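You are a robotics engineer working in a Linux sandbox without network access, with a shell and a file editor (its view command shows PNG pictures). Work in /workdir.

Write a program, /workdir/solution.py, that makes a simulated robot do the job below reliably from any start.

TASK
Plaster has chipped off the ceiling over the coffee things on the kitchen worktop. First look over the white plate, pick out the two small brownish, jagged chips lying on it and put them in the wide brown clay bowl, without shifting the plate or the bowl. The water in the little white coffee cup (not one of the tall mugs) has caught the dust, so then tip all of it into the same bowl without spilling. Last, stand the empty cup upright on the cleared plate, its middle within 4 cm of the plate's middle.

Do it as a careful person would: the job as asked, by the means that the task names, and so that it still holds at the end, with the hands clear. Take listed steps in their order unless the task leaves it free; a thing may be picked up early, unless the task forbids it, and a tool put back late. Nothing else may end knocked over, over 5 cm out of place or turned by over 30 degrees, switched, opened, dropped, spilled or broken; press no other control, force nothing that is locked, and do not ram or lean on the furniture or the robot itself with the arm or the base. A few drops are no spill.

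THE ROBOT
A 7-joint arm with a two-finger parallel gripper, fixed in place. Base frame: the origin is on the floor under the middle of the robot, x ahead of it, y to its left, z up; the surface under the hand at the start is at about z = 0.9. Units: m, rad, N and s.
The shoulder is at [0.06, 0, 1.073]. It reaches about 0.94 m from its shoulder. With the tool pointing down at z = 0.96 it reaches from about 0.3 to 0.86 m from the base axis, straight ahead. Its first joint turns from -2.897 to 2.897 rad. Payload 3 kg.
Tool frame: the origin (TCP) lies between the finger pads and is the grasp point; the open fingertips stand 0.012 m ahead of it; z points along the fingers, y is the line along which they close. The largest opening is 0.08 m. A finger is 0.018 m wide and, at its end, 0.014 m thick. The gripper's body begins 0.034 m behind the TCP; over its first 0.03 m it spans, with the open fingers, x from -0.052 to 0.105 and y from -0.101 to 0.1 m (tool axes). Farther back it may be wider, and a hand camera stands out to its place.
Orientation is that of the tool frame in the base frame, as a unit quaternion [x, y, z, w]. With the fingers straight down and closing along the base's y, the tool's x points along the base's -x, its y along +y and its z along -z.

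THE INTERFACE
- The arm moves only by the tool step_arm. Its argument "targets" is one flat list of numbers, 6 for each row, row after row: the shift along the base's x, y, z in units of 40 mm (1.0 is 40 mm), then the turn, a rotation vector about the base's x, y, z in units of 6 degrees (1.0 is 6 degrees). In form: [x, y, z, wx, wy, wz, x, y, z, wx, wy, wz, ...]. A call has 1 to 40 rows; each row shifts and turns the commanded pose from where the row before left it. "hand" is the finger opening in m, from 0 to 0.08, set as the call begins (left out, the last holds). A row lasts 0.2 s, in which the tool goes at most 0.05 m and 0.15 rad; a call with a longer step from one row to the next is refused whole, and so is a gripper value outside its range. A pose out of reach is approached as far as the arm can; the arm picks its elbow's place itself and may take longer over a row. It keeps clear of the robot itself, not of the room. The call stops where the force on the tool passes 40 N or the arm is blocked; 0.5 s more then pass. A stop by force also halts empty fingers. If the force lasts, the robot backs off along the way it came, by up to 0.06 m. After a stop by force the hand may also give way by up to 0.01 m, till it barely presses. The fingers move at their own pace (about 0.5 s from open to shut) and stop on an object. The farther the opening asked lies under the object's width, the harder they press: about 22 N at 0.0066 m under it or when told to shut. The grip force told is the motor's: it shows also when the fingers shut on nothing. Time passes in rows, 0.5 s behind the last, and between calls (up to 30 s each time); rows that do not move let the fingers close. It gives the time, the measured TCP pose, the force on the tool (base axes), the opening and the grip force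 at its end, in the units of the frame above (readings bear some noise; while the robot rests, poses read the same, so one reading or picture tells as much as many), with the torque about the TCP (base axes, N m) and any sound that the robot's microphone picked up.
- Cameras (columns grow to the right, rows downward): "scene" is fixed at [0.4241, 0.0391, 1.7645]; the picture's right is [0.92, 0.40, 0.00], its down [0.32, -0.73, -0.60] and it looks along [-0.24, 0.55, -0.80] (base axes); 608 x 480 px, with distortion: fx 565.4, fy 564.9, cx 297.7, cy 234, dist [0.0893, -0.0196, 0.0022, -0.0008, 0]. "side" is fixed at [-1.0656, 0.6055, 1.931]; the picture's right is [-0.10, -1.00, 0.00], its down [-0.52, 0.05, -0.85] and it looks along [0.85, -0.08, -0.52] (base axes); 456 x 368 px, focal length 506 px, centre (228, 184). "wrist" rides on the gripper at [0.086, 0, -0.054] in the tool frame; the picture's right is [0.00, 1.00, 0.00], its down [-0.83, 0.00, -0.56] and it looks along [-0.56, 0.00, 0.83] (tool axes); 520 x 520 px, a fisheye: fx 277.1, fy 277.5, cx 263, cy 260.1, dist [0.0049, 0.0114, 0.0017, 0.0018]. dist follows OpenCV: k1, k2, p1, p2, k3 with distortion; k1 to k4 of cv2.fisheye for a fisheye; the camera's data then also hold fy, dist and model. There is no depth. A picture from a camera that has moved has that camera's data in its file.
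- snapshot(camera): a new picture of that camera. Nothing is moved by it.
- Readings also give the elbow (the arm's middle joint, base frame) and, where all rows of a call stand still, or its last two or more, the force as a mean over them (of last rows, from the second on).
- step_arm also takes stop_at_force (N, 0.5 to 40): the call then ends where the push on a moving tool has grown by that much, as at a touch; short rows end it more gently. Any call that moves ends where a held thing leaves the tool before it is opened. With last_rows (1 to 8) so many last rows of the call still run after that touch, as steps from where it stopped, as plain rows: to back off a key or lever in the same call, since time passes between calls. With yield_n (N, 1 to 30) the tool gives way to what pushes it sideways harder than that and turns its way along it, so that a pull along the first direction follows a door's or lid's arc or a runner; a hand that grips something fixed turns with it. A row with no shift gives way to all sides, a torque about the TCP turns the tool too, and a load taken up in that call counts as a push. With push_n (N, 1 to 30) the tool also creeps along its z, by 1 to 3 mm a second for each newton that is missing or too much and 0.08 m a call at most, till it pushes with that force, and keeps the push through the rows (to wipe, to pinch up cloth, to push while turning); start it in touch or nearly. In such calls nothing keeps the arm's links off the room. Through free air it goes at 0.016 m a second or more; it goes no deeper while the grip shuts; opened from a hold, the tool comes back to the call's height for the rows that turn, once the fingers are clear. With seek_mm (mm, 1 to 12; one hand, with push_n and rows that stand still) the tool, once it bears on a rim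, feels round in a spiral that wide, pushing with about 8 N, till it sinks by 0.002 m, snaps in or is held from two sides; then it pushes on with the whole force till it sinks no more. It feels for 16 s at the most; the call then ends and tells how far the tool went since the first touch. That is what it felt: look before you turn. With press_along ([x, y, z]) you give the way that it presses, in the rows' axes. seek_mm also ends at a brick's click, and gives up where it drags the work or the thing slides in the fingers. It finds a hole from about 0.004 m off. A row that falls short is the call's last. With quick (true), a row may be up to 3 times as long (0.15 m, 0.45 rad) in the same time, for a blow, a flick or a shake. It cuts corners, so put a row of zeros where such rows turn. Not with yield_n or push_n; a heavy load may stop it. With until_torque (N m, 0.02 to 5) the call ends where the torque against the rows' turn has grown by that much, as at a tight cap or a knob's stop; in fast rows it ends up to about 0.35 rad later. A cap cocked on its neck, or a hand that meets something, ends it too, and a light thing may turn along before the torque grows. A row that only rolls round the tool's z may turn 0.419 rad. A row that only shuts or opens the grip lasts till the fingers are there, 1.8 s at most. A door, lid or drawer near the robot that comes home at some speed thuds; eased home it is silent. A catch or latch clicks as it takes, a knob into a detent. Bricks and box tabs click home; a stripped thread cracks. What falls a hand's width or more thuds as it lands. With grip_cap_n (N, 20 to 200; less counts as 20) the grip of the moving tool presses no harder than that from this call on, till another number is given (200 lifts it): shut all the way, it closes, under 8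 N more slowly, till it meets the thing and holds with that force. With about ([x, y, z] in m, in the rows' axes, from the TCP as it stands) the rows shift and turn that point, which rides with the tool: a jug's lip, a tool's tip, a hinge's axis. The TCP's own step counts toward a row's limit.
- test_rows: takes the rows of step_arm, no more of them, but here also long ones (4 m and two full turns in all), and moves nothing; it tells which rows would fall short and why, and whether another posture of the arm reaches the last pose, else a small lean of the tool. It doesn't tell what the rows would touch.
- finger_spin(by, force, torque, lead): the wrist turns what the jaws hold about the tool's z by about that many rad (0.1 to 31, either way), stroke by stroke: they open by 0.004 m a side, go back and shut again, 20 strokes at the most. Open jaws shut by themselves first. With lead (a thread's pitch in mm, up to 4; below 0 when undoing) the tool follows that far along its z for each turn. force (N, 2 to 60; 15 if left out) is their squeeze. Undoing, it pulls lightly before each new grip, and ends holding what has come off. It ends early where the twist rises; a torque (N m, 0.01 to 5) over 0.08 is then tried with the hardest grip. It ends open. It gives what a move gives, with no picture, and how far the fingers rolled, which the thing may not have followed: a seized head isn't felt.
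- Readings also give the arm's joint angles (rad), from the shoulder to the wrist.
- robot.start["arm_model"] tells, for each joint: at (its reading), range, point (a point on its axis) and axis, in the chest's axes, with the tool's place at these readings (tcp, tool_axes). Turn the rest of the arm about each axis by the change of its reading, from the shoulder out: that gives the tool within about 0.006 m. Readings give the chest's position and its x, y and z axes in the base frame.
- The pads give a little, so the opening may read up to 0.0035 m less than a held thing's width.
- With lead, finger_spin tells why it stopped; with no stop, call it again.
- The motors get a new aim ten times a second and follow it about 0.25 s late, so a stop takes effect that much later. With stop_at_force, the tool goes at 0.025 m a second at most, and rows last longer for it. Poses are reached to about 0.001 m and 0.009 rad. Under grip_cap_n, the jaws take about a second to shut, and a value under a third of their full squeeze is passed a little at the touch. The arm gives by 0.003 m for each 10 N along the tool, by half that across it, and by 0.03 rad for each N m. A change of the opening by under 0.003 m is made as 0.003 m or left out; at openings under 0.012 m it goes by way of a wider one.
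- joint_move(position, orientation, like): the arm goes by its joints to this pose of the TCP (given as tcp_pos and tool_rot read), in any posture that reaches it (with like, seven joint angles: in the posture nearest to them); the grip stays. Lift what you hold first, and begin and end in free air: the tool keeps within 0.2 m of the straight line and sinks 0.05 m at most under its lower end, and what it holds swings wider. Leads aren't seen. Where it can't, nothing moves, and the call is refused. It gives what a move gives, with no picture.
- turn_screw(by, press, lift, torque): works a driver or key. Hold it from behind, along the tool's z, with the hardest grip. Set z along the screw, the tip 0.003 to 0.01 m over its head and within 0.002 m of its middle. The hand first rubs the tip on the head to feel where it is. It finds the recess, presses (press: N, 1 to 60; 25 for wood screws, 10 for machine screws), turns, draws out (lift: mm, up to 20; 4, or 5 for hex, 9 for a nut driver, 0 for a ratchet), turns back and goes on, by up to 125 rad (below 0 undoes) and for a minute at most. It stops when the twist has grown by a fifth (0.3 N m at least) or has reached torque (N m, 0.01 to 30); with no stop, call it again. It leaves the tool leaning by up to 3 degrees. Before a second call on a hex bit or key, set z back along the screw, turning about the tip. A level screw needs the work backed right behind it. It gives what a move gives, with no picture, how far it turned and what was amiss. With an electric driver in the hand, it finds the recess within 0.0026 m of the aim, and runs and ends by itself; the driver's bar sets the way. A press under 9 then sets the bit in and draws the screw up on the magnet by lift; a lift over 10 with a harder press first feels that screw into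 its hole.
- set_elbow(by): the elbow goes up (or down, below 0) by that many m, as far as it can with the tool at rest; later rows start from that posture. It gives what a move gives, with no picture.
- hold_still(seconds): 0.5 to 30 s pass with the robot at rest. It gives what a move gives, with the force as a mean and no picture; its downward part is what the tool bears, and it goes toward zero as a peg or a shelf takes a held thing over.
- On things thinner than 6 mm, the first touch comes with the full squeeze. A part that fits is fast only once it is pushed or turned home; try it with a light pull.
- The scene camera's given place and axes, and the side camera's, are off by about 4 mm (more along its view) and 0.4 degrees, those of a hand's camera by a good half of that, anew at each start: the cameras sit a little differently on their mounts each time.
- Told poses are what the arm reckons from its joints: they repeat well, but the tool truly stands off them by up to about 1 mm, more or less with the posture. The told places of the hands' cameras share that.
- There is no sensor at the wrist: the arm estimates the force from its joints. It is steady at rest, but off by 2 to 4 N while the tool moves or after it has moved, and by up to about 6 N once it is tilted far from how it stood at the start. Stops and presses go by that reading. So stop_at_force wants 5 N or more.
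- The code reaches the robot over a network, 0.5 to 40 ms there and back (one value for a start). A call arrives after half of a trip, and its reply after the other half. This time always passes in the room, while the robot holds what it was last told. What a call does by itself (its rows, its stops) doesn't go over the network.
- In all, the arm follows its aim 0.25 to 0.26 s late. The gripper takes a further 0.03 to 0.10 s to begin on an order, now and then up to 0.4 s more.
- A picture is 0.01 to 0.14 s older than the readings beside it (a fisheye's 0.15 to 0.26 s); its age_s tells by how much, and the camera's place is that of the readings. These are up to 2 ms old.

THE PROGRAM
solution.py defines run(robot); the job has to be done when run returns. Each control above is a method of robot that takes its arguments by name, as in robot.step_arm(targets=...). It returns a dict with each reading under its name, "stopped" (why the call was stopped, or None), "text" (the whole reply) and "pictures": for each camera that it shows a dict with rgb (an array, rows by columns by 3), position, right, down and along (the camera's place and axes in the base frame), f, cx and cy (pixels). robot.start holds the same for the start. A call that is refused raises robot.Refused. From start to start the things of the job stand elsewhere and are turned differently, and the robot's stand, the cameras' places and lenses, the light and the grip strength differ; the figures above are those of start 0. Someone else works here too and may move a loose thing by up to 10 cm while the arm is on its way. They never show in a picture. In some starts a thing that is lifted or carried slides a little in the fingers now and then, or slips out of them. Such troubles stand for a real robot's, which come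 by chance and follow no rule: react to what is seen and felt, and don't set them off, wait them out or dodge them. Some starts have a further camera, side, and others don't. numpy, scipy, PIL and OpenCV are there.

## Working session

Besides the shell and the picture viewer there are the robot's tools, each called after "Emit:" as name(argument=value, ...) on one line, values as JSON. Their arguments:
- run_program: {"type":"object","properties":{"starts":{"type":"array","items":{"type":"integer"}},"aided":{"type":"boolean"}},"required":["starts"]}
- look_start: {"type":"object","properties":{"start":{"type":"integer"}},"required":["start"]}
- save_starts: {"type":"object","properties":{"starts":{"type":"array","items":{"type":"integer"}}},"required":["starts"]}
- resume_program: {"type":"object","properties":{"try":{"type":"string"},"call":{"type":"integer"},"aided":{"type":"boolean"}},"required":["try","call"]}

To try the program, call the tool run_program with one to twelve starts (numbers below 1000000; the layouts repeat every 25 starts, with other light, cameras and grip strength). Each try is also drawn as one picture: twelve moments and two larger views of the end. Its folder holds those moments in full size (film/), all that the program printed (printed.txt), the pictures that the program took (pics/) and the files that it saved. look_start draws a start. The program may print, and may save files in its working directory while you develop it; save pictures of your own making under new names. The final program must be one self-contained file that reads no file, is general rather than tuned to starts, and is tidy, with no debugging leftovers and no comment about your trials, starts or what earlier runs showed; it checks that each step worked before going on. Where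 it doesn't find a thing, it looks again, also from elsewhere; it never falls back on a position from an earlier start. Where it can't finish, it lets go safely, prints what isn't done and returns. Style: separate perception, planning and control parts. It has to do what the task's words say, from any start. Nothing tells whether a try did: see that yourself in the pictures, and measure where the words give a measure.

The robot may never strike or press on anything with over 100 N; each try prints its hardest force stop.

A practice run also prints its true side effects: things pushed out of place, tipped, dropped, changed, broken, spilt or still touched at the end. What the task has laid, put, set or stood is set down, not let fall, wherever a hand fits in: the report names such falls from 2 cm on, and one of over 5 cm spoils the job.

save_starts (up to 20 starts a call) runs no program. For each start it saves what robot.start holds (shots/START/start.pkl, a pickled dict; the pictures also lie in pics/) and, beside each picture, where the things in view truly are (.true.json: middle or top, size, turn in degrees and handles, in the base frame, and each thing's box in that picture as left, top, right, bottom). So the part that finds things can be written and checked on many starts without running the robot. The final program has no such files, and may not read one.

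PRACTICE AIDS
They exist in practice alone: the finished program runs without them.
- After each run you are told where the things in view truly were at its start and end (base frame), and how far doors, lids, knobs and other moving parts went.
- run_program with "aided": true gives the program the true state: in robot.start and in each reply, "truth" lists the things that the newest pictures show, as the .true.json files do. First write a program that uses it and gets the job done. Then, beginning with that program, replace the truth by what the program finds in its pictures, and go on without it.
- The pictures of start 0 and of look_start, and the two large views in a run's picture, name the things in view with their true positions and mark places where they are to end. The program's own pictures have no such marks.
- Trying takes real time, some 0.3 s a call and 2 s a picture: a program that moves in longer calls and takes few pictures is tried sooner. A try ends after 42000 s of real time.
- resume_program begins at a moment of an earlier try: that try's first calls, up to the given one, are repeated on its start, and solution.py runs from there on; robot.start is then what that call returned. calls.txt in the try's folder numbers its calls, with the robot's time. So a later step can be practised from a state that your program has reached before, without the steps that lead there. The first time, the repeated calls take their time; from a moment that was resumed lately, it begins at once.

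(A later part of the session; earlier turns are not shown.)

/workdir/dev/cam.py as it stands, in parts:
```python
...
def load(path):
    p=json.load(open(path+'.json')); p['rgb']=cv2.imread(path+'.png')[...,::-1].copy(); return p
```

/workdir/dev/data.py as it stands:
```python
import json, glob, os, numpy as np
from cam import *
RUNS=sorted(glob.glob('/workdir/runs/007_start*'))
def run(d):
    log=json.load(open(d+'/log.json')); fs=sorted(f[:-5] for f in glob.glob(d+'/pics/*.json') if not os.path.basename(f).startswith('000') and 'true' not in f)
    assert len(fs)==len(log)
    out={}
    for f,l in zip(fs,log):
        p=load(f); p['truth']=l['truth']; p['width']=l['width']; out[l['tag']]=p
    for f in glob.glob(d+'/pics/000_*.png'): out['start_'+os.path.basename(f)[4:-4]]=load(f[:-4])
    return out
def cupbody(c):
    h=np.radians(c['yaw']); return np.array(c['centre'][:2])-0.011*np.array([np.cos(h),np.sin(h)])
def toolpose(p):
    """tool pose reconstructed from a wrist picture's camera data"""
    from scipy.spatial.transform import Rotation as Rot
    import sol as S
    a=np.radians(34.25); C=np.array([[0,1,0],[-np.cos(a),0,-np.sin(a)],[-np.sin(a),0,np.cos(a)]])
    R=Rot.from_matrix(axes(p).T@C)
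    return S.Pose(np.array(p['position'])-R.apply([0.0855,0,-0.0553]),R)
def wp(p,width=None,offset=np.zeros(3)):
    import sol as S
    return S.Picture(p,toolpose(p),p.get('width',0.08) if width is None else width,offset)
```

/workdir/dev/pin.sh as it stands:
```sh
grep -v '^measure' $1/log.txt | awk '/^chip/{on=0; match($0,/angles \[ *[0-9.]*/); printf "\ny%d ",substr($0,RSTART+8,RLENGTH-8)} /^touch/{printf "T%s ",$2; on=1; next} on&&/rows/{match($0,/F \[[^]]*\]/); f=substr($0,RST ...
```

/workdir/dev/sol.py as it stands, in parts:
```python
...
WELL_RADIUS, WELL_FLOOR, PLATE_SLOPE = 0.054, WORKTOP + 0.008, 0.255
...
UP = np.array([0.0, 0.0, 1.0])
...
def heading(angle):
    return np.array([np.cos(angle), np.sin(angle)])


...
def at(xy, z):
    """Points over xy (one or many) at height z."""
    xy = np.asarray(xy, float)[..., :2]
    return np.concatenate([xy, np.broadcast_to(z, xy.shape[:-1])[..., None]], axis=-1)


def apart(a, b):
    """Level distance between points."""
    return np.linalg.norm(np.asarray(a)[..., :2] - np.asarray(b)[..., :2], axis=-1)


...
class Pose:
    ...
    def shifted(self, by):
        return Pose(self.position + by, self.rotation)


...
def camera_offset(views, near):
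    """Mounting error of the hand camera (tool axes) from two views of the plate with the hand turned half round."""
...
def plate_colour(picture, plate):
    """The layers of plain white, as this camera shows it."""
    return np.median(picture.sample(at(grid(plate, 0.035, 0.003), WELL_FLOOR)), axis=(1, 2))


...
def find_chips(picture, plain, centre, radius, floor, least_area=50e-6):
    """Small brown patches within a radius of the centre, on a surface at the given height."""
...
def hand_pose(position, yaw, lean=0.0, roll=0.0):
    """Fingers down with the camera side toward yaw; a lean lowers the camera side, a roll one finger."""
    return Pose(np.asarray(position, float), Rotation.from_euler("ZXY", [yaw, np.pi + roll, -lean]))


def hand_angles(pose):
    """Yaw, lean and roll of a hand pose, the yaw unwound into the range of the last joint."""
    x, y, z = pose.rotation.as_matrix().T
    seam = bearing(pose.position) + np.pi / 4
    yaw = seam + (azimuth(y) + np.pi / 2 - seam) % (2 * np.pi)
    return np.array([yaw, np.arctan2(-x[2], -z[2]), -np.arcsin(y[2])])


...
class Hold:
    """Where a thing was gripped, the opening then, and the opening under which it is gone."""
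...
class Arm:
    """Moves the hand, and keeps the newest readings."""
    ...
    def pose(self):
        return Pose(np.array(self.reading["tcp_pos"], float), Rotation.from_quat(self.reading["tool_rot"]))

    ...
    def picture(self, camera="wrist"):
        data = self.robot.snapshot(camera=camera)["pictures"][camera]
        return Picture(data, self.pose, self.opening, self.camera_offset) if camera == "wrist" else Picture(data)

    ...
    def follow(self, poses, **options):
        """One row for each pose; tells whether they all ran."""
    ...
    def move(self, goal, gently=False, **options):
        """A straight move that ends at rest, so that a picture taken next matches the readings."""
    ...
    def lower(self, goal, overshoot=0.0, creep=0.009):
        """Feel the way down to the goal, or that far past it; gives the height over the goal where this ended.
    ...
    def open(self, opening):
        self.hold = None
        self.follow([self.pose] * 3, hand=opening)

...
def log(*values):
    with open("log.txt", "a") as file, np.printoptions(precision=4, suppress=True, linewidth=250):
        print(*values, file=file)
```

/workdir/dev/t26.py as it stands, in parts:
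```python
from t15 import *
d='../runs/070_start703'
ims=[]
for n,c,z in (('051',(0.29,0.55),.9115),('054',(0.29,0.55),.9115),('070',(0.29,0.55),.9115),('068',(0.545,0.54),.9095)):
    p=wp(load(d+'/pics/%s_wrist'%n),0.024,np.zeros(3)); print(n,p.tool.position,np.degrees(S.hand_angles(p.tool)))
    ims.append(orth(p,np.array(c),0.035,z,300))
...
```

```bash
cd /workdir/dev; python - <<'E'
from t15 import *
d='../runs/070_start703'
v=[wp(load(d+'/pics/%s_wrist'%n),0.08,np.zeros(3)) for n in ('020','023')]
off=S.camera_offset(v,np.array([0.26,0.53])); print(repr(off)); print(repr(S.plate_colour(v[1],np.array([0.26,0.53]))))
open('c703.py','w').write('\nOFFSET, PLAIN, PLATE_AT = np.array(%s), np.array(%s), np.array([0.26, 0.532])\n'%(off.tolist(),S.plate_colour(v[1],np.array([0.26,0.53])).tolist()))
E
cat > p22.py <<'E'

def series(robot, conds):
    arm = Arm(robot); arm.camera_offset = OFFSET; plate = PLATE_AT
    home = np.array(arm.pose.position[:2])
    for method, turn, shift in conds:
        arm.move(hand_pose(at(arm.pose.position, max(arm.pose.position[2], 0.945)), hand_angles(arm.pose)[0]), hand=0.03)
        arm.move(hand_pose(at(home - 0.02 * heading(np.pi + 0.3), 0.97), np.pi + 0.3))
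        chips = sorted(find_chips(arm.picture(), PLAIN, home, 0.035, WELL_FLOOR), key=lambda c: apart(c.centre, home))
        if not chips or chips[0].width < 0.007: print('gone'); return
        chip = chips[0]
        yaws = np.radians(np.arange(125, 305, 3)); yaw = yaws[np.argmin([np.ptp(chip.outline @ heading(y + np.pi / 2)) for y in yaws])] + np.radians(turn)
        across = heading(yaw + np.pi / 2); spread = (chip.outline - chip.centre) @ across
        grasp = hand_pose(at(chip.centre + across * (spread.max() + spread.min()) / 2 + shift * 0.001 * heading(yaw), 0.92), yaw)
        arm.move(grasp.shifted(0.014 * UP), hand=0.024)
        h = arm.lower(grasp, overshoot=0.004); out = [method, turn, shift, 'y%.0f t%.1f' % (np.degrees(yaw), h * 1e3)]
        base = arm.pose; t0 = arm.reading['time']
        def note():
            s = arm.reading['stopped'] or ''
            out.append('|%.1fs u%.1f w%.1f g%.0f%s' % (arm.reading['time'] - t0, (arm.pose.position[2] - base.position[2]) * 1e3, arm.opening * 1e3, arm.reading['gripper_force'], '!' if 'passed' in s else 'L' if s else ''))
        for k, zs in enumerate(METHODS[method]):
            arm.follow([base.shifted(z * 0.001 * UP) for z in zs], **({} if k else dict(hand=0.0, grip_cap_n=20))); note()
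        ok = arm.opening > 0.001
        if ok:
            arm.hold = Hold(arm.pose, arm.opening, 0.001)
            try:
                arm.move(grasp.shifted(0.02 * UP), gently=True)
                home = plate + [0.016, 0.009]
                back = hand_pose(at(home, 0.92 + h), np.radians(170))
                arm.move(back.shifted(0.02 * UP)); out += ['| w%.1f' % (arm.opening * 1e3)]
                edge = arm.opening < 0.009; side = back.rotation.apply([0, 1, 0])
                if edge: back = back.shifted(-0.004 * side)
                arm.follow([back.shifted(z * UP) for z in np.arange(0.019, 0.0005, -0.001)], stop_at_force=6)
                arm.hold = None
                if edge: arm.follow([arm.pose.shifted(side * 0.003 * k + 0.002 * UP) for k in (1, 2, 3, 4)], hand=0.02)
            except Slipped:
                out += ['slipped']
        else:
            home = chip.centre
        arm.open(0.03); print(*out)

METHODS = dict(A=[(0, 6, 13, 20, 20)], B=[(0.2,), (8, 16, 20)], C=[(0.1, 0.2, 0.3, 7, 14, 20)], D=[(0.1, 0.2, 6, 13, 20, 20)])
E
cd ..; (cat dev/sol.py dev/c703.py dev/p22.py; echo "
def run(robot): series(robot, [('B', 0, 3)] * 12)") > solution.py
```

```text
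array([ 0.00274357,  0.00134527, -0.00150701])
array([ 5.2044358e+00,  8.1068277e-04, -4.2739235e-02,  1.0000000e+00],
      dtype=float32)
```

Emit:
resume_program(try="070_start703", call=45, aided=true)

```text
start 703: the program ran to its end; ended at 100 s after 15 calls; force stops 0; side effects: flake broken; picture: runs/075_start703/film.png
truly, at the start (base frame, m): plaster flake middle [0.229, 0.511, 0.91], turned 0.0 degrees; clay bowl middle [0.541, 0.539, 0.931], turned -7.0 degrees; plaster flake middle [0.29, 0.55, 0.91], turned 1.0 degrees; coffee cup middle [0.073, 0.694, 0.926], turned -49.0 degrees; side plate middle [0.26, 0.53, 0.908], turned 0.0 degrees; cleaning cloth middle [-0.09, 0.579, 0.905], its own corners [[-0.134, 0.525, 0.903], [-0.129, 0.523, 0.905], [-0.127, 0.524, 0.906], [-0.132, 0.527, 0.909]], 27% lying open
truly, at the end (base frame, m): plaster flake middle [0.534, 0.543, 0.908], turned -7.0 degrees; clay bowl middle [0.541, 0.539, 0.931], turned -7.0 degrees; plaster flake middle [13.952, 7.997, -60.0], turned 37.0 degrees; coffee cup middle [0.073, 0.694, 0.926], turned -49.0 degrees; side plate middle [0.26, 0.532, 0.908], turned 0.0 degrees; mug middle [0.396, 0.808, 0.947], turned 10.0 degrees; programme dial middle [0.091, 0.412, 0.763], turned to 0.0 degrees (shut 0.0, open 300.0); mug middle [0.225, 0.881, 0.947], turned 80.0 degrees; cream pot middle [0.075, 0.815, 0.933], turned 0.0 degrees; storage crock middle [0.505, 0.83, 0.985], turned 0.0 degrees; mug middle [0.325, 0.899, 0.947], turned -20.0 degrees; crock lid middle [0.505, 0.83, 1.086], turned 0.0 degrees; mug middle [0.119, 0.903, 0.947], turned 170.0 degrees; cleaning cloth middle [-0.09, 0.579, 0.905], its own corners [[-0.134, 0.525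, 0.903], [-0.129, 0.523, 0.905], [-0.127, 0.524, 0.906], [-0.132, 0.527, 0.909]], 27% lying open; spin speed dial middle [-0.01, 0.412, 0.755], turned to 60.0 degrees (shut 0.0, open 120.0)
truly, parts that move: programme dial turns from 0 (shut) to 300 (open) degrees: 0 at the start, 0 to 0 on the way, 0 at the end; spin speed dial turns from 0 (shut) to 120 (open) degrees: 60 at the start, 60 to 60 on the way, 60 at the end; half load button slides from 0 (shut) to 4 (open) mm: -0 at the start, -0 to -0 on the way, -0 at the end
B 0 3 y200 t0.3 |1.7s u0.3 w3.4 g37 |2.8s u19.9 w4.2 g22 | w4.2
gone
```

```bash
cd /workdir; cp old/solution_final1.py solution.py
```

```text
(no output)
```

```bash
cd /workdir; (cat dev/sol.py dev/c703.py dev/p22.py; cat <<'E'

def run(robot):
    arm = Arm(robot)
    for name, row in (('z.3', [0,0,.3/40,0,0,0]), ('z.6', [0,0,.6/40,0,0,0]), ('z1.1', [0,0,1.1/40,0,0,0]), ('z2.1', [0,0,2.1/40,0,0,0]), ('r.6', [0,0,0,0,0,.1]), ('r1.2', [0,0,0,0,0,.2])):
        a = robot.step_arm(targets=[0]*6, hand=0.05); b = robot.step_arm(targets=row, hand=0.0, grip_cap_n=20)
        print(name, round(b['time'] - a['time'], 2), b['gripper_width'], b['gripper_force'])
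    a = robot.step_arm(targets=[0]*6, hand=0.024); b = robot.step_arm(targets=[0]*18, hand=0.0, grip_cap_n=200); print('full', b['gripper_force'])
    arm.reading = robot.step_arm(targets=[0]*6, hand=0.024, grip_cap_n=20)
E
) > solution.py
```

```text
(no output)
```

Emit:
resume_program(try="070_start703", call=45, aided=true)

```text
start 703: the program ran to its end; ended at 96 s after 15 calls; force stops 0; side effects: none; picture: runs/076_start703/film.png
truly, at the start (base frame, m): plaster flake middle [0.229, 0.511, 0.91], turned 0.0 degrees; clay bowl middle [0.541, 0.539, 0.931], turned -7.0 degrees; plaster flake middle [0.29, 0.55, 0.91], turned 1.0 degrees; coffee cup middle [0.073, 0.694, 0.926], turned -49.0 degrees; side plate middle [0.26, 0.53, 0.908], turned 0.0 degrees; cleaning cloth middle [-0.09, 0.579, 0.905], its own corners [[-0.134, 0.525, 0.903], [-0.129, 0.523, 0.905], [-0.127, 0.524, 0.906], [-0.132, 0.527, 0.909]], 27% lying open
truly, at the end (base frame, m): plaster flake middle [0.534, 0.543, 0.908], turned -7.0 degrees; clay bowl middle [0.541, 0.539, 0.931], turned -7.0 degrees; plaster flake middle [0.29, 0.55, 0.91], turned 1.0 degrees; coffee cup middle [0.073, 0.694, 0.926], turned -49.0 degrees; side plate middle [0.26, 0.531, 0.908], turned -1.0 degrees; mug middle [0.396, 0.808, 0.947], turned 10.0 degrees; programme dial middle [0.091, 0.412, 0.763], turned to 0.0 degrees (shut 0.0, open 300.0); mug middle [0.225, 0.881, 0.947], turned 80.0 degrees; cream pot middle [0.075, 0.815, 0.933], turned 0.0 degrees; storage crock middle [0.505, 0.83, 0.985], turned 0.0 degrees; mug middle [0.325, 0.899, 0.947], turned -20.0 degrees; crock lid middle [0.505, 0.83, 1.086], turned 0.0 degrees; mug middle [0.119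, 0.903, 0.947], turned 170.0 degrees; cleaning cloth middle [-0.09, 0.579, 0.905], its own corners [[-0.134, 0.525, 0.903], [-0.129, 0.523, 0.905], [-0.127, 0.524, 0.906], [-0.132, 0.527, 0.909]], 27% lying open; spin speed dial middle [-0.01, 0.412, 0.755], turned to 60.0 degrees (shut 0.0, open 120.0)
truly, parts that move: programme dial turns from 0 (shut) to 300 (open) degrees: 0 at the start, 0 to 0 on the way, 0 at the end; spin speed dial turns from 0 (shut) to 120 (open) degrees: 60 at the start, 60 to 60 on the way, 60 at the end
z.3 2.8 0.0 32.8
z.6 2.9 0.0 6.7
z1.1 1.2 0.0288 0.0
z2.1 0.8 0.0385 0.0
r.6 1.2 0.0275 0.2
r1.2 1.2 0.0289 0.1
full 32.4
```

```bash
cd /workdir; cp old/solution_final1.py solution.py
```

```text
(no output)
```

```bash
cd /workdir
python - <<'E'
p='/workdir/dev/p22.py'; t=open(p).read()
t=t.replace("arm.follow([base.shifted(z * 0.001 * UP) for z in zs],","arm.follow([base.shifted(z * 0.001 * UP) if z != 'r' else Pose(base.position, Rotation.from_rotvec(0.011 * UP) * base.rotation) for z in zs],")
t=t[:t.index('METHODS = ')]+"METHODS = dict(A=[(0, 6, 13, 20, 20)], F=[('r', 0, 'r', 6, 6, 6), (13, 20, 20)], G=[('r', 0, 'r', 0, 6, 6), (13, 20, 20)], C=[('r', 0, 'r', 7, 14, 20)])\n"
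open(p,'w').write(t)
E
(cat dev/sol.py dev/c703.py dev/p22.py; echo "
def run(robot): series(robot, [('F', 0, 3)] * 12)") > solution.py
```

```text
(no output)
```

Emit:
resume_program(try="070_start703", call=45, aided=true)

```text
start 703: the program ran to its end; ended at 99 s after 15 calls; force stops 0; side effects: flake broken; picture: runs/077_start703/film.png
truly, at the start (base frame, m): plaster flake middle [0.229, 0.511, 0.91], turned 0.0 degrees; clay bowl middle [0.541, 0.539, 0.931], turned -7.0 degrees; plaster flake middle [0.29, 0.55, 0.91], turned 1.0 degrees; coffee cup middle [0.073, 0.694, 0.926], turned -49.0 degrees; side plate middle [0.26, 0.53, 0.908], turned 0.0 degrees; cleaning cloth middle [-0.09, 0.579, 0.905], its own corners [[-0.134, 0.525, 0.903], [-0.129, 0.523, 0.905], [-0.127, 0.524, 0.906], [-0.132, 0.527, 0.909]], 27% lying open
truly, at the end (base frame, m): plaster flake middle [0.534, 0.543, 0.908], turned -7.0 degrees; clay bowl middle [0.541, 0.539, 0.931], turned -7.0 degrees; plaster flake middle [13.951, 7.997, -59.999], turned 26.0 degrees; coffee cup middle [0.073, 0.694, 0.926], turned -49.0 degrees; side plate middle [0.26, 0.531, 0.908], turned -1.0 degrees; mug middle [0.396, 0.808, 0.947], turned 10.0 degrees; programme dial middle [0.091, 0.412, 0.763], turned to 0.0 degrees (shut 0.0, open 300.0); mug middle [0.225, 0.881, 0.947], turned 80.0 degrees; cream pot middle [0.075, 0.815, 0.933], turned 0.0 degrees; storage crock middle [0.505, 0.83, 0.985], turned 0.0 degrees; mug middle [0.325, 0.899, 0.947], turned -20.0 degrees; crock lid middle [0.505, 0.83, 1.086], turned 0.0 degrees; mug middle [0.119, 0.903, 0.947], turned 170.0 degrees; cleaning cloth middle [-0.09, 0.579, 0.905], its own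 corners [[-0.134, 0.525, 0.903], [-0.129, 0.523, 0.905], [-0.127, 0.524, 0.906], [-0.132, 0.527, 0.909]], 27% lying open; spin speed dial middle [-0.01, 0.412, 0.755], turned to 60.0 degrees (shut 0.0, open 120.0)
truly, parts that move: programme dial turns from 0 (shut) to 300 (open) degrees: 0 at the start, 0 to 0 on the way, 0 at the end; spin speed dial turns from 0 (shut) to 120 (open) degrees: 60 at the start, 60 to 60 on the way, 60 at the end; half load button slides from 0 (shut) to 4 (open) mm: -0 at the start, -0 to -0 on the way, -0 at the end
F 0 3 y194 t0.8 |1.7s u5.5 w2.2 g33 |2.9s u20.4 w2.4 g22 | w2.4
gone
```

```bash
cd /workdir; cp old/solution_final1.py solution.py
```

```text
(no output)
```

```bash
cd /workdir; tail -3 runs/071_start703/calls.txt
(cat dev/sol.py; cat <<'E'

def run(robot):
    def say(n, r): print(n, round(r['time'], 2), round(r['gripper_width'] * 1e3, 1), r['gripper_force'], (r['stopped'] or '')[:30])
    for cap in (25, 30, 35, 200):
        say(cap, robot.step_arm(targets=[0] * 6 * 8, hand=0.0, grip_cap_n=cap))
    say('hold', robot.hold_still(seconds=5))
    say(20, robot.step_arm(targets=[0] * 6 * 5, hand=0.0, grip_cap_n=20))
    for k in range(3): say('again', robot.step_arm(targets=[0, 0, 0.05 * (-1) ** k, 0, 0, 0], hand=0.0, grip_cap_n=20))
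    say('4.5', robot.step_arm(targets=[0, 0, 0.05, 0, 0, 0], hand=0.004))
    say('-', robot.step_arm(targets=[0] * 18))
    robot.step_arm(targets=[0, 0, -0.4, 0, 0, 0] + [0] * 6); robot.step_arm(targets=[0] * 6, hand=0.024); robot.step_arm(targets=[0, 0, 1, 0, 0, 0] + [0] * 6)
    for target in (0.0045, 0.003):
        say('open', robot.step_arm(targets=[0] * 6, hand=0.024))
        say('shut', robot.step_arm(targets=[0, 0, 0.053, 0, 0, 0], hand=0.0))
        say(target, robot.step_arm(targets=[0, 0, -0.053, 0, 0, 0], hand=target))
        say('-', robot.step_arm(targets=[0, 0, 0.053, 0, 0, 0]))
        say('-', robot.step_arm(targets=[0, 0, -0.053, 0, 0, 0]))
E
) > solution.py
```

```text
46 80.4 s step_arm
47 83.1 s step_arm
48 85.2 s step_arm
```

Emit:
resume_program(try="071_start703", call=48, aided=true)

```text
start 703: the program ran to its end; ended at 117 s after 24 calls; force stops 0; side effects: flake broken; picture: runs/078_start703/film.png
truly, at the start (base frame, m): plaster flake middle [0.229, 0.511, 0.91], turned 0.0 degrees; clay bowl middle [0.541, 0.539, 0.931], turned -7.0 degrees; plaster flake middle [0.29, 0.55, 0.91], turned 1.0 degrees; coffee cup middle [0.073, 0.694, 0.926], turned -49.0 degrees; side plate middle [0.26, 0.53, 0.908], turned 0.0 degrees; cleaning cloth middle [-0.09, 0.579, 0.905], its own corners [[-0.134, 0.525, 0.903], [-0.129, 0.523, 0.905], [-0.127, 0.524, 0.906], [-0.132, 0.527, 0.909]], 27% lying open
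truly, at the end (base frame, m): plaster flake middle [0.534, 0.543, 0.908], turned -7.0 degrees; clay bowl middle [0.541, 0.539, 0.931], turned -7.0 degrees; plaster flake middle [13.952, 7.997, -59.999], turned 38.0 degrees; coffee cup middle [0.073, 0.694, 0.926], turned -49.0 degrees; side plate middle [0.26, 0.532, 0.908], turned 0.0 degrees; mug middle [0.396, 0.808, 0.947], turned 10.0 degrees; programme dial middle [0.091, 0.412, 0.763], turned to 0.0 degrees (shut 0.0, open 300.0); mug middle [0.225, 0.881, 0.947], turned 80.0 degrees; cream pot middle [0.075, 0.815, 0.933], turned 0.0 degrees; storage crock middle [0.505, 0.83, 0.985], turned 0.0 degrees; mug middle [0.325, 0.899, 0.947], turned -20.0 degrees; crock lid middle [0.505, 0.83, 1.086], turned 0.0 degrees; mug middle [0.119, 0.903, 0.947], turned 170.0 degrees; cleaning cloth middle [-0.09, 0.579, 0.905], its own corners [[-0.134, 0.525, 0.903], [-0.129, 0.523, 0.905], [-0.127, 0.524, 0.906], [-0.132, 0.527, 0.909]], 27% lying open; spin speed dial middle [-0.01, 0.412, 0.755], turned to 60.0 degrees (shut 0.0, open 120.0); cinnamon jar middle [0.06, 0.935, 0.944], turned 0.0 degrees
truly, parts that move: programme dial turns from 0 (shut) to 300 (open) degrees: 0 at the start, 0 to 0 on the way, 0 at the end; spin speed dial turns from 0 (shut) to 120 (open) degrees: 60 at the start, 60 to 60 on the way, 60 at the end; half load button slides from 0 (shut) to 4 (open) mm: -0 at the start, -0 to -0 on the way, -0 at the end
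25 87.3 4.2 24.4 
30 89.5 4.2 25.3 
35 91.6 2.7 41.9 
200 93.7 2.7 42.2 
hold 99.2 2.7 42.3 
20 100.8 3.0 22.1 
again 101.5 3.0 22.1 
again 102.2 3.0 21.8 
again 103.0 3.0 21.9 
4.5 104.2 4.0 0.2 
- 105.3 4.0 0.0 
open 108.9 24.0 0.1 
shut 110.1 0.0 0.1 
0.0045 111.3 4.0 0.1 
- 112.1 4.0 0.0 
- 112.8 4.0 0.0 
open 113.8 24.0 0.1 
shut 114.5 12.2 0.1 
0.003 115.8 2.0 0.1 
- 116.5 2.0 0.1 
- 117.3 2.0 0.1
```

```bash
cd /workdir; cp old/solution_final1.py solution.py
```

```text
(no output)
```

```bash
cd /workdir; ls -d runs/03[0-5]*; for d in runs/031*; do echo $d; cut -c1-230 $d/printed.txt | head -12; done; grep -n -A14 "def close_in" runs/031_start*/solution.py | head -24 | cut -d: -f2- | cut -c30-190
```

```text
runs/030_start0
runs/030_start401
runs/030_start403
runs/030_start404
runs/030_start409
runs/030_start411
runs/030_start412
runs/030_start413
runs/031_start0
runs/031_start401
runs/031_start403
runs/031_start412
runs/032_start0
runs/032_start401
runs/032_start412
runs/033_start401
runs/034_start401
runs/035_start401
runs/031_start0
dX t15 dX n=1 dX n=1 dX n=1 tX n=1 dX n=1 dX n=1 dX n=1 tX n=1 dX n=1 dX n=1 dX n=1 tX
runs/031_start401
d5 t8 dX n=3 dX dX n=3 tX n=3 d5 dX dX n=3 tX dX dX n=3 d5 tX
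runs/031_start403
dX t14 d3 n=1 d14 n=1 d9 n=1 tX n=1 dX n=1 dX n=1 dX n=1 tX n=1 dX n=1 dX n=1 dX n=1 tX
runs/031_start412
d5 t15 d5 d5 n=1 d18 n=1 t17 n=1 d17 n=1 d16 n=1 d17 n=1 t16 n=1 d16 n=1 d15 n=1 d16 S t18
rce):
00-        """Narrow the opening in the smallest steps there are until the fingers touch, so that they don't strike."""
01-        steps = int((self.opening - FINE_OPENING) / FINE_STEP)

03-            self.follow([self.pose] * 2, hand=float(opening), grip_cap_n=force)

05-                return
06-

08-        """Shut the fingers with that force; tells whether they hold something at least that wide."""
09-        self.follow([self.pose] * 6, hand=0.0, grip_cap_n=force)

11-            self.hold = Hold(self.pose, self.opening, least_opening)
12-        return self.hold is not None
13-

rce):
-700-        """Narrow the opening in the smallest steps there are until the fingers touch, so that they don't strike."""
-701-        steps = int((self.opening - FINE_OPENING) / FINE_STEP)

-703-            self.follow([self.pose] * 2, hand=float(opening), grip_cap_n=force)

-705-                return
-706-
```

```bash
cd /workdir; for s in 401 403; do echo $s; grep -v "^measure" runs/031_start$s/log.txt | awk '/^touch/{n++; k=0; if(n<=5) printf "\n%s:",$0} /^  rows/{k++; if(n>=1&&n<=5&&k<=6){ match($0,/ w [0-9.]+ [0-9.]+/); printf " [%s %s%s]", $2, substr($0,RSTART+3,RLENGTH-3), (index($0,"passed")?"!":"") }}'; echo; done; echo 032; cut -c1-200 runs/03[2-5]_start401/printed.txt; for s in 032_start401 033_start401; do grep -v "^measure" runs/$s/log.txt | awk '/^touch/{n++; k=0; if(n<=4) printf "\n%s:",$0} /^  rows/{k++; if(n>=1&&n<=4&&k<=6){ match($0,/ w [0-9.]+ [0-9.]+/); printf " [%s %s%s]", $2, substr($0,RSTART+3,RLENGTH-3), (index($0,"passed")?"!":"") }}'; echo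; done
```

```text
401

touch 0.1: [2 0.0192 0.1] [2 0.015 0.0] [2 0.0126 0.0] [6 0.0048 21.4] [7 0.0048 21.9] [6 0.0048 22.0]
touch -0.1: [2 0.0219 0.1] [2 0.0189 0.1] [2 0.0153 0.4] [2 0.0123 0.3] [6 0.0084 18.5] [7 0.0084 18.5]
touch 3.9: [3 0.0255 0.0] [10 0.0255 0.1] [3 0.0255 0.0] [3 0.0225 0.0] [5 0.0225 0.0] [20 0.0225 0.1]
touch 4.3: [3 0.0225 0.1] [10 0.0225 0.0] [3 0.0225 0.2] [4 0.0225 0.1] [5 0.0225 0.0] [20 0.0225 0.6]
touch 4.2: [3 0.0225 0.0] [10 0.0225 0.0] [3 0.0225 0.1] [8 0.0195 0.1] [5 0.0195 0.0] [20 0.0195 0.2]
403

touch 0.1: [2 0.0185 0.0] [2 0.0155 0.1] [2 0.0092 4.8] [6 0.0 29.5] [3 0.0218 0.0] [10 0.0218 0.1]
touch 0.7: [2 0.0218 0.0] [2 0.0189 0.1] [2 0.0155 2.2] [6 0.0144 19.0] [7 0.0144 18.8] [4 0.0144 19.1]
touch 0.1: [2 0.0166 0.1] [2 0.0115 0.1] [6 0.003 19.9] [7 0.003 20.3] [4 0.003 19.9] [12 0.003 19.8]
touch 0.0: [2 0.0218 0.0] [2 0.0189 0.0] [2 0.0141 34.4] [6 0.0144 20.8] [7 0.0144 20.4] [5 0.0144 20.4]
touch 0.1: [2 0.0226 0.1] [2 0.0185 0.1] [2 0.0155 0.0] [2 0.0115 0.0] [6 0.0092 20.4] [7 0.0089 20.0]
032
d4 t5 d4 d5 S dX d14 tX d13 d14 d14 d14 d14 tX
Traceback (most recent call last):
  File "solution.py", line 1081, in run
    out.append(f"{r['time'] - t0:.2f}:{r['gripper_width'] * 1e3:.1f}/{r['gripper_force']:.0f}/{r['contact_force'][2]:.0f}")
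                  ~^^^^^^^^
KeyError: 'time'
1.20:14.4/20/3 2.60:6.3/12/2
1.20:14.4/20/3 3.60:5.4/21/2

touch -0.3: [6 0.0105 20.2] [7 0.0045 21.7] [4 0.0045 21.4] [12 0.0045 21.8] [3 0.0303 0.0] [10 0.0303 0.1]
touch -0.2: [6 0.006 12.9] [7 0.0054 21.7] [39 0.0054 21.6] [12 0.0054 21.7] [2 0.0054 21.6] [8 0.0054 22.1]
touch -0.5: [6 0.0114 17.6] [7 0.0039 23.3] [6 0.0039 22.6] [11 0.0039 22.5] [12 0.0039 22.8] [2 0.0039 22.4]
touch -0.5: [6 0.0102 20.5] [7 0.0048 22.6] [12 0.0048 21.6] [12 0.0045 21.7] [3 0.0297 0.1] [10 0.0297 0.1]
grep: runs/033_start401/log.txt: No such file or directory
```

```bash
cd /workdir; python - <<'E'
t=open('/workdir/dev/p22.py').read()
a=t.index("        for k, zs in enumerate(METHODS[method]):"); b=t.index("        ok = arm.opening > 0.001")
t=t[:a]+'''        arm.follow([base.shifted(0.004 * UP)] * 2); t0 = arm.reading['time']
        arm.follow([base], hand=0.0, grip_cap_n=20); note()
        import time
        def poll(n, dt, until=lambda r: False):
            for _ in range(n):
                if until(arm.reading): break
                time.sleep(dt); r = robot.test_rows(targets=[0] * 6)
                if 'gripper_width' not in r: r = robot.snapshot(camera='wrist')
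                arm.reading = {**arm.reading, **r}
                out.append('%.2f:%.1f/%.0f' % (r['time'] - t0, r['gripper_width'] * 1e3, r['gripper_force']))
        poll(8, 0.03, lambda r: r['gripper_width'] < 0.0124 or r['gripper_force'] > 15)
        if arm.opening < 0.0124:
            arm.follow([base.shifted(0.003 * UP)], hand=method); note()
        arm.follow([base.shifted(z * 0.001 * UP) for z in (8, 14, 20)]); note()
'''+t[b:t.index('METHODS = ')]
t=t.replace("ok = arm.opening > 0.001","ok = arm.reading['gripper_force'] > 0.5")
open('/workdir/dev/p23.py','w').write(t)
E
(cat dev/sol.py dev/c703.py dev/p23.py; echo "
def run(robot): series(robot, [(0.004, 0, 3)] * 10)") > solution.py
```

```text
(no output)
```

Emit:
resume_program(try="070_start703", call=45, aided=true)

```text
start 703: the program ran to its end; ended at 102 s after 17 calls; force stops 0; side effects: flake broken; picture: runs/079_start703/film.png
truly, at the start (base frame, m): plaster flake middle [0.229, 0.511, 0.91], turned 0.0 degrees; clay bowl middle [0.541, 0.539, 0.931], turned -7.0 degrees; plaster flake middle [0.29, 0.55, 0.91], turned 1.0 degrees; coffee cup middle [0.073, 0.694, 0.926], turned -49.0 degrees; side plate middle [0.26, 0.53, 0.908], turned 0.0 degrees; cleaning cloth middle [-0.09, 0.579, 0.905], its own corners [[-0.134, 0.525, 0.903], [-0.129, 0.523, 0.905], [-0.127, 0.524, 0.906], [-0.132, 0.527, 0.909]], 27% lying open
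truly, at the end (base frame, m): plaster flake middle [0.534, 0.543, 0.908], turned -7.0 degrees; clay bowl middle [0.541, 0.539, 0.931], turned -7.0 degrees; plaster flake middle [13.952, 7.997, -60.0], turned 38.0 degrees; coffee cup middle [0.073, 0.694, 0.926], turned -49.0 degrees; side plate middle [0.26, 0.531, 0.908], turned -1.0 degrees; mug middle [0.396, 0.808, 0.947], turned 10.0 degrees; programme dial middle [0.091, 0.412, 0.763], turned to 0.0 degrees (shut 0.0, open 300.0); mug middle [0.225, 0.881, 0.947], turned 80.0 degrees; cream pot middle [0.075, 0.815, 0.933], turned 0.0 degrees; storage crock middle [0.505, 0.83, 0.985], turned 0.0 degrees; mug middle [0.325, 0.899, 0.947], turned -20.0 degrees; crock lid middle [0.505, 0.83, 1.086], turned 0.0 degrees; mug middle [0.119, 0.903, 0.947], turned 170.0 degrees; cleaning cloth middle [-0.09, 0.579, 0.905], its own corners [[-0.134, 0.525, 0.903], [-0.129, 0.523, 0.905], [-0.127, 0.524, 0.906], [-0.132, 0.527, 0.909]], 27% lying open; spin speed dial middle [-0.01, 0.412, 0.755], turned to 60.0 degrees (shut 0.0, open 120.0)
truly, parts that move: programme dial turns from 0 (shut) to 300 (open) degrees: 0 at the start, 0 to 0 on the way, 0 at the end; spin speed dial turns from 0 (shut) to 120 (open) degrees: 60 at the start, 60 to 60 on the way, 60 at the end; half load button slides from 0 (shut) to 4 (open) mm: -0 at the start, -0 to -0 on the way, -0 at the end
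0.004 0 3 y200 t0.4 |1.4s u4.2 w9.9 g19 |2.8s u0.1 w3.9 g42L |3.9s u19.8 w3.9 g42 | w3.9
gone
```

```bash
cd /workdir; cp old/solution_final1.py solution.py
```

```text
(no output)
```

```bash
cd /workdir; python - <<'E'
import re,glob,collections
best=collections.defaultdict(list)
for f in sorted(glob.glob('runs/*/log.txt')):
    s=int(f.split('/')[1].split('start')[1]); L=open(f).read()
    for w,g in re.findall(r' w ([0-9.]+) ([0-9.]+) ',L):
        w,g=float(w),float(g)
        best[s].append(g/0.76 if w<0.0003 else g if w<0.02 else 0)
print(sorted((round(max(v)),s) for s,v in best.items() if max(v)>0))
E
cat runs/025*/printed.txt | cut -c1-200 | head -40
```

```text
[(16, 62), (19, 410), (19, 508), (19, 517), (19, 518), (20, 31), (20, 411), (20, 519), (20, 602), (20, 605), (21, 305), (22, 5), (22, 13), (22, 23), (22, 406), (22, 409), (22, 515), (23, 0), (23, 324), (23, 412), (23, 413), (23, 500), (23, 520), (23, 610), (25, 609), (25, 616), (26, 407), (26, 601), (27, 514), (28, 300), (28, 611), (29, 624), (30, 613), (31, 600), (32, 401), (32, 521), (33, 606), (36, 404), (36, 603), (37, 316), (39, 403), (39, 408), (39, 612), (42, 703), (43, 402), (44, 523)]
```

```bash
cd /workdir; (cat dev/sol.py; cat <<'E'

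def run(robot):
    arm = Arm(robot)
    grasp = hand_pose(at(arm.pose.position[:2], 0.92), hand_angles(arm.pose)[0])
    arm.lower(grasp, overshoot=0.004); t0 = arm.reading['time']; z = arm.pose.position[2]
    def say(n, r): print(n, round(r['time'] - t0, 2), 'u%.1f' % ((r['tcp_pos'][2] - z) * 1e3), round(r['gripper_width'] * 1e3, 1), r['gripper_force'], (r['stopped'] or '')[:300])
    r = robot.finger_spin(by=-0.1, force=6, lead=-0.5); say('spin', r); print(r['text'][:500])
    say('up', robot.step_arm(targets=[0, 0, 0.25, 0, 0, 0] * 2 + [0] * 12))
    say('hold', robot.hold_still(seconds=5))
E
) > solution.py
```

```text
(no output)
```

Emit:
resume_program(try="070_start703", call=45, aided=true)

```text
start 703: the program ran to its end; ended at 92 s after 4 calls; force stops 0; side effects: flake broken; picture: runs/080_start703/film.png
truly, at the start (base frame, m): plaster flake middle [0.229, 0.511, 0.91], turned 0.0 degrees; clay bowl middle [0.541, 0.539, 0.931], turned -7.0 degrees; plaster flake middle [0.29, 0.55, 0.91], turned 1.0 degrees; coffee cup middle [0.073, 0.694, 0.926], turned -49.0 degrees; side plate middle [0.26, 0.53, 0.908], turned 0.0 degrees; cleaning cloth middle [-0.09, 0.579, 0.905], its own corners [[-0.134, 0.525, 0.903], [-0.129, 0.523, 0.905], [-0.127, 0.524, 0.906], [-0.132, 0.527, 0.909]], 27% lying open
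truly, at the end (base frame, m): plaster flake middle [0.534, 0.543, 0.908], turned -7.0 degrees; clay bowl middle [0.541, 0.539, 0.931], turned -7.0 degrees; plaster flake middle [13.952, 7.997, -60.0], turned 38.0 degrees; coffee cup middle [0.073, 0.694, 0.926], turned -49.0 degrees; side plate middle [0.26, 0.532, 0.908], turned 0.0 degrees; mug middle [0.396, 0.808, 0.947], turned 10.0 degrees; programme dial middle [0.091, 0.412, 0.763], turned to 0.0 degrees (shut 0.0, open 300.0); mug middle [0.225, 0.881, 0.947], turned 80.0 degrees; cream pot middle [0.075, 0.815, 0.933], turned 0.0 degrees; storage crock middle [0.505, 0.83, 0.985], turned 0.0 degrees; mug middle [0.325, 0.899, 0.947], turned -20.0 degrees; crock lid middle [0.505, 0.83, 1.086], turned 0.0 degrees; spin speed dial middle [-0.01, 0.412, 0.755], turned to 60.0 degrees (shut 0.0, open 120.0); cleaning cloth middle [-0.09, 0.579, 0.905], its own corners [[-0.134, 0.525, 0.903], [-0.129, 0.523, 0.905], [-0.127, 0.524, 0.906], [-0.132, 0.527, 0.909]], 27% lying open; mug middle [0.119, 0.903, 0.947], turned 170.0 degrees
truly, parts that move: programme dial turns from 0 (shut) to 300 (open) degrees: 0 at the start, 0 to 0 on the way, 0 at the end; spin speed dial turns from 0 (shut) to 120 (open) degrees: 60 at the start, 60 to 60 on the way, 60 at the end; half load button slides from 0 (shut) to 4 (open) mm: -0 at the start, -0 to -0 on the way, -0 at the end
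spin 5.2 u0.3 11.6 0.1 
time: 85.6
tcp_pos: [0.2907, 0.5488, 0.9208]
tool_rot: [-0.238, 0.971, 0.0, -0.002]
contact_force: [-0.5, -0.2, -1.0]
mean force: [-0.52, -0.24, -1.15]
moment: [0.02, 0.02, -0.09]
gripper_width: 0.0116
gripper_force: 0.1
joint angles: [1.426, 0.342, -0.264, 2.037, 0.129, 0.78, 0.606]
elbow: [0.1071, 0.1762, 1.344]
chest position: [-0.0, -0.0, 1.073]
chest axes: [[1.0, 0.0, 0.0], [0.0, 1.0, 0.0], [0.0, 0.0, 1.0]]
heard: crash
fingers rolled: -0.105
strokes: 1
up 6.5 u20.5 11.6 0.0 
hold 12.0 u20.4 11.6 0.0
```

```bash
cd /workdir; cp old/solution_final1.py solution.py
```

```text
(no output)
```

```bash
cd /workdir; cmp solution.py old/solution_final1.py && echo same; wc -l solution.py; ls runs | tail -30
```

```text
same
1149 solution.py
066_start600
066_start605
066_start610
067_start610
068_start603
068_start610
068_start612
069_start612
070_start700
070_start701
070_start702
070_start703
070_start704
070_start705
070_start706
070_start707
070_start708
070_start709
070_start710
070_start711
071_start703
072_start703
073_start703
074_start703
075_start703
076_start703
077_start703
078_start703
079_start703
080_start703
```

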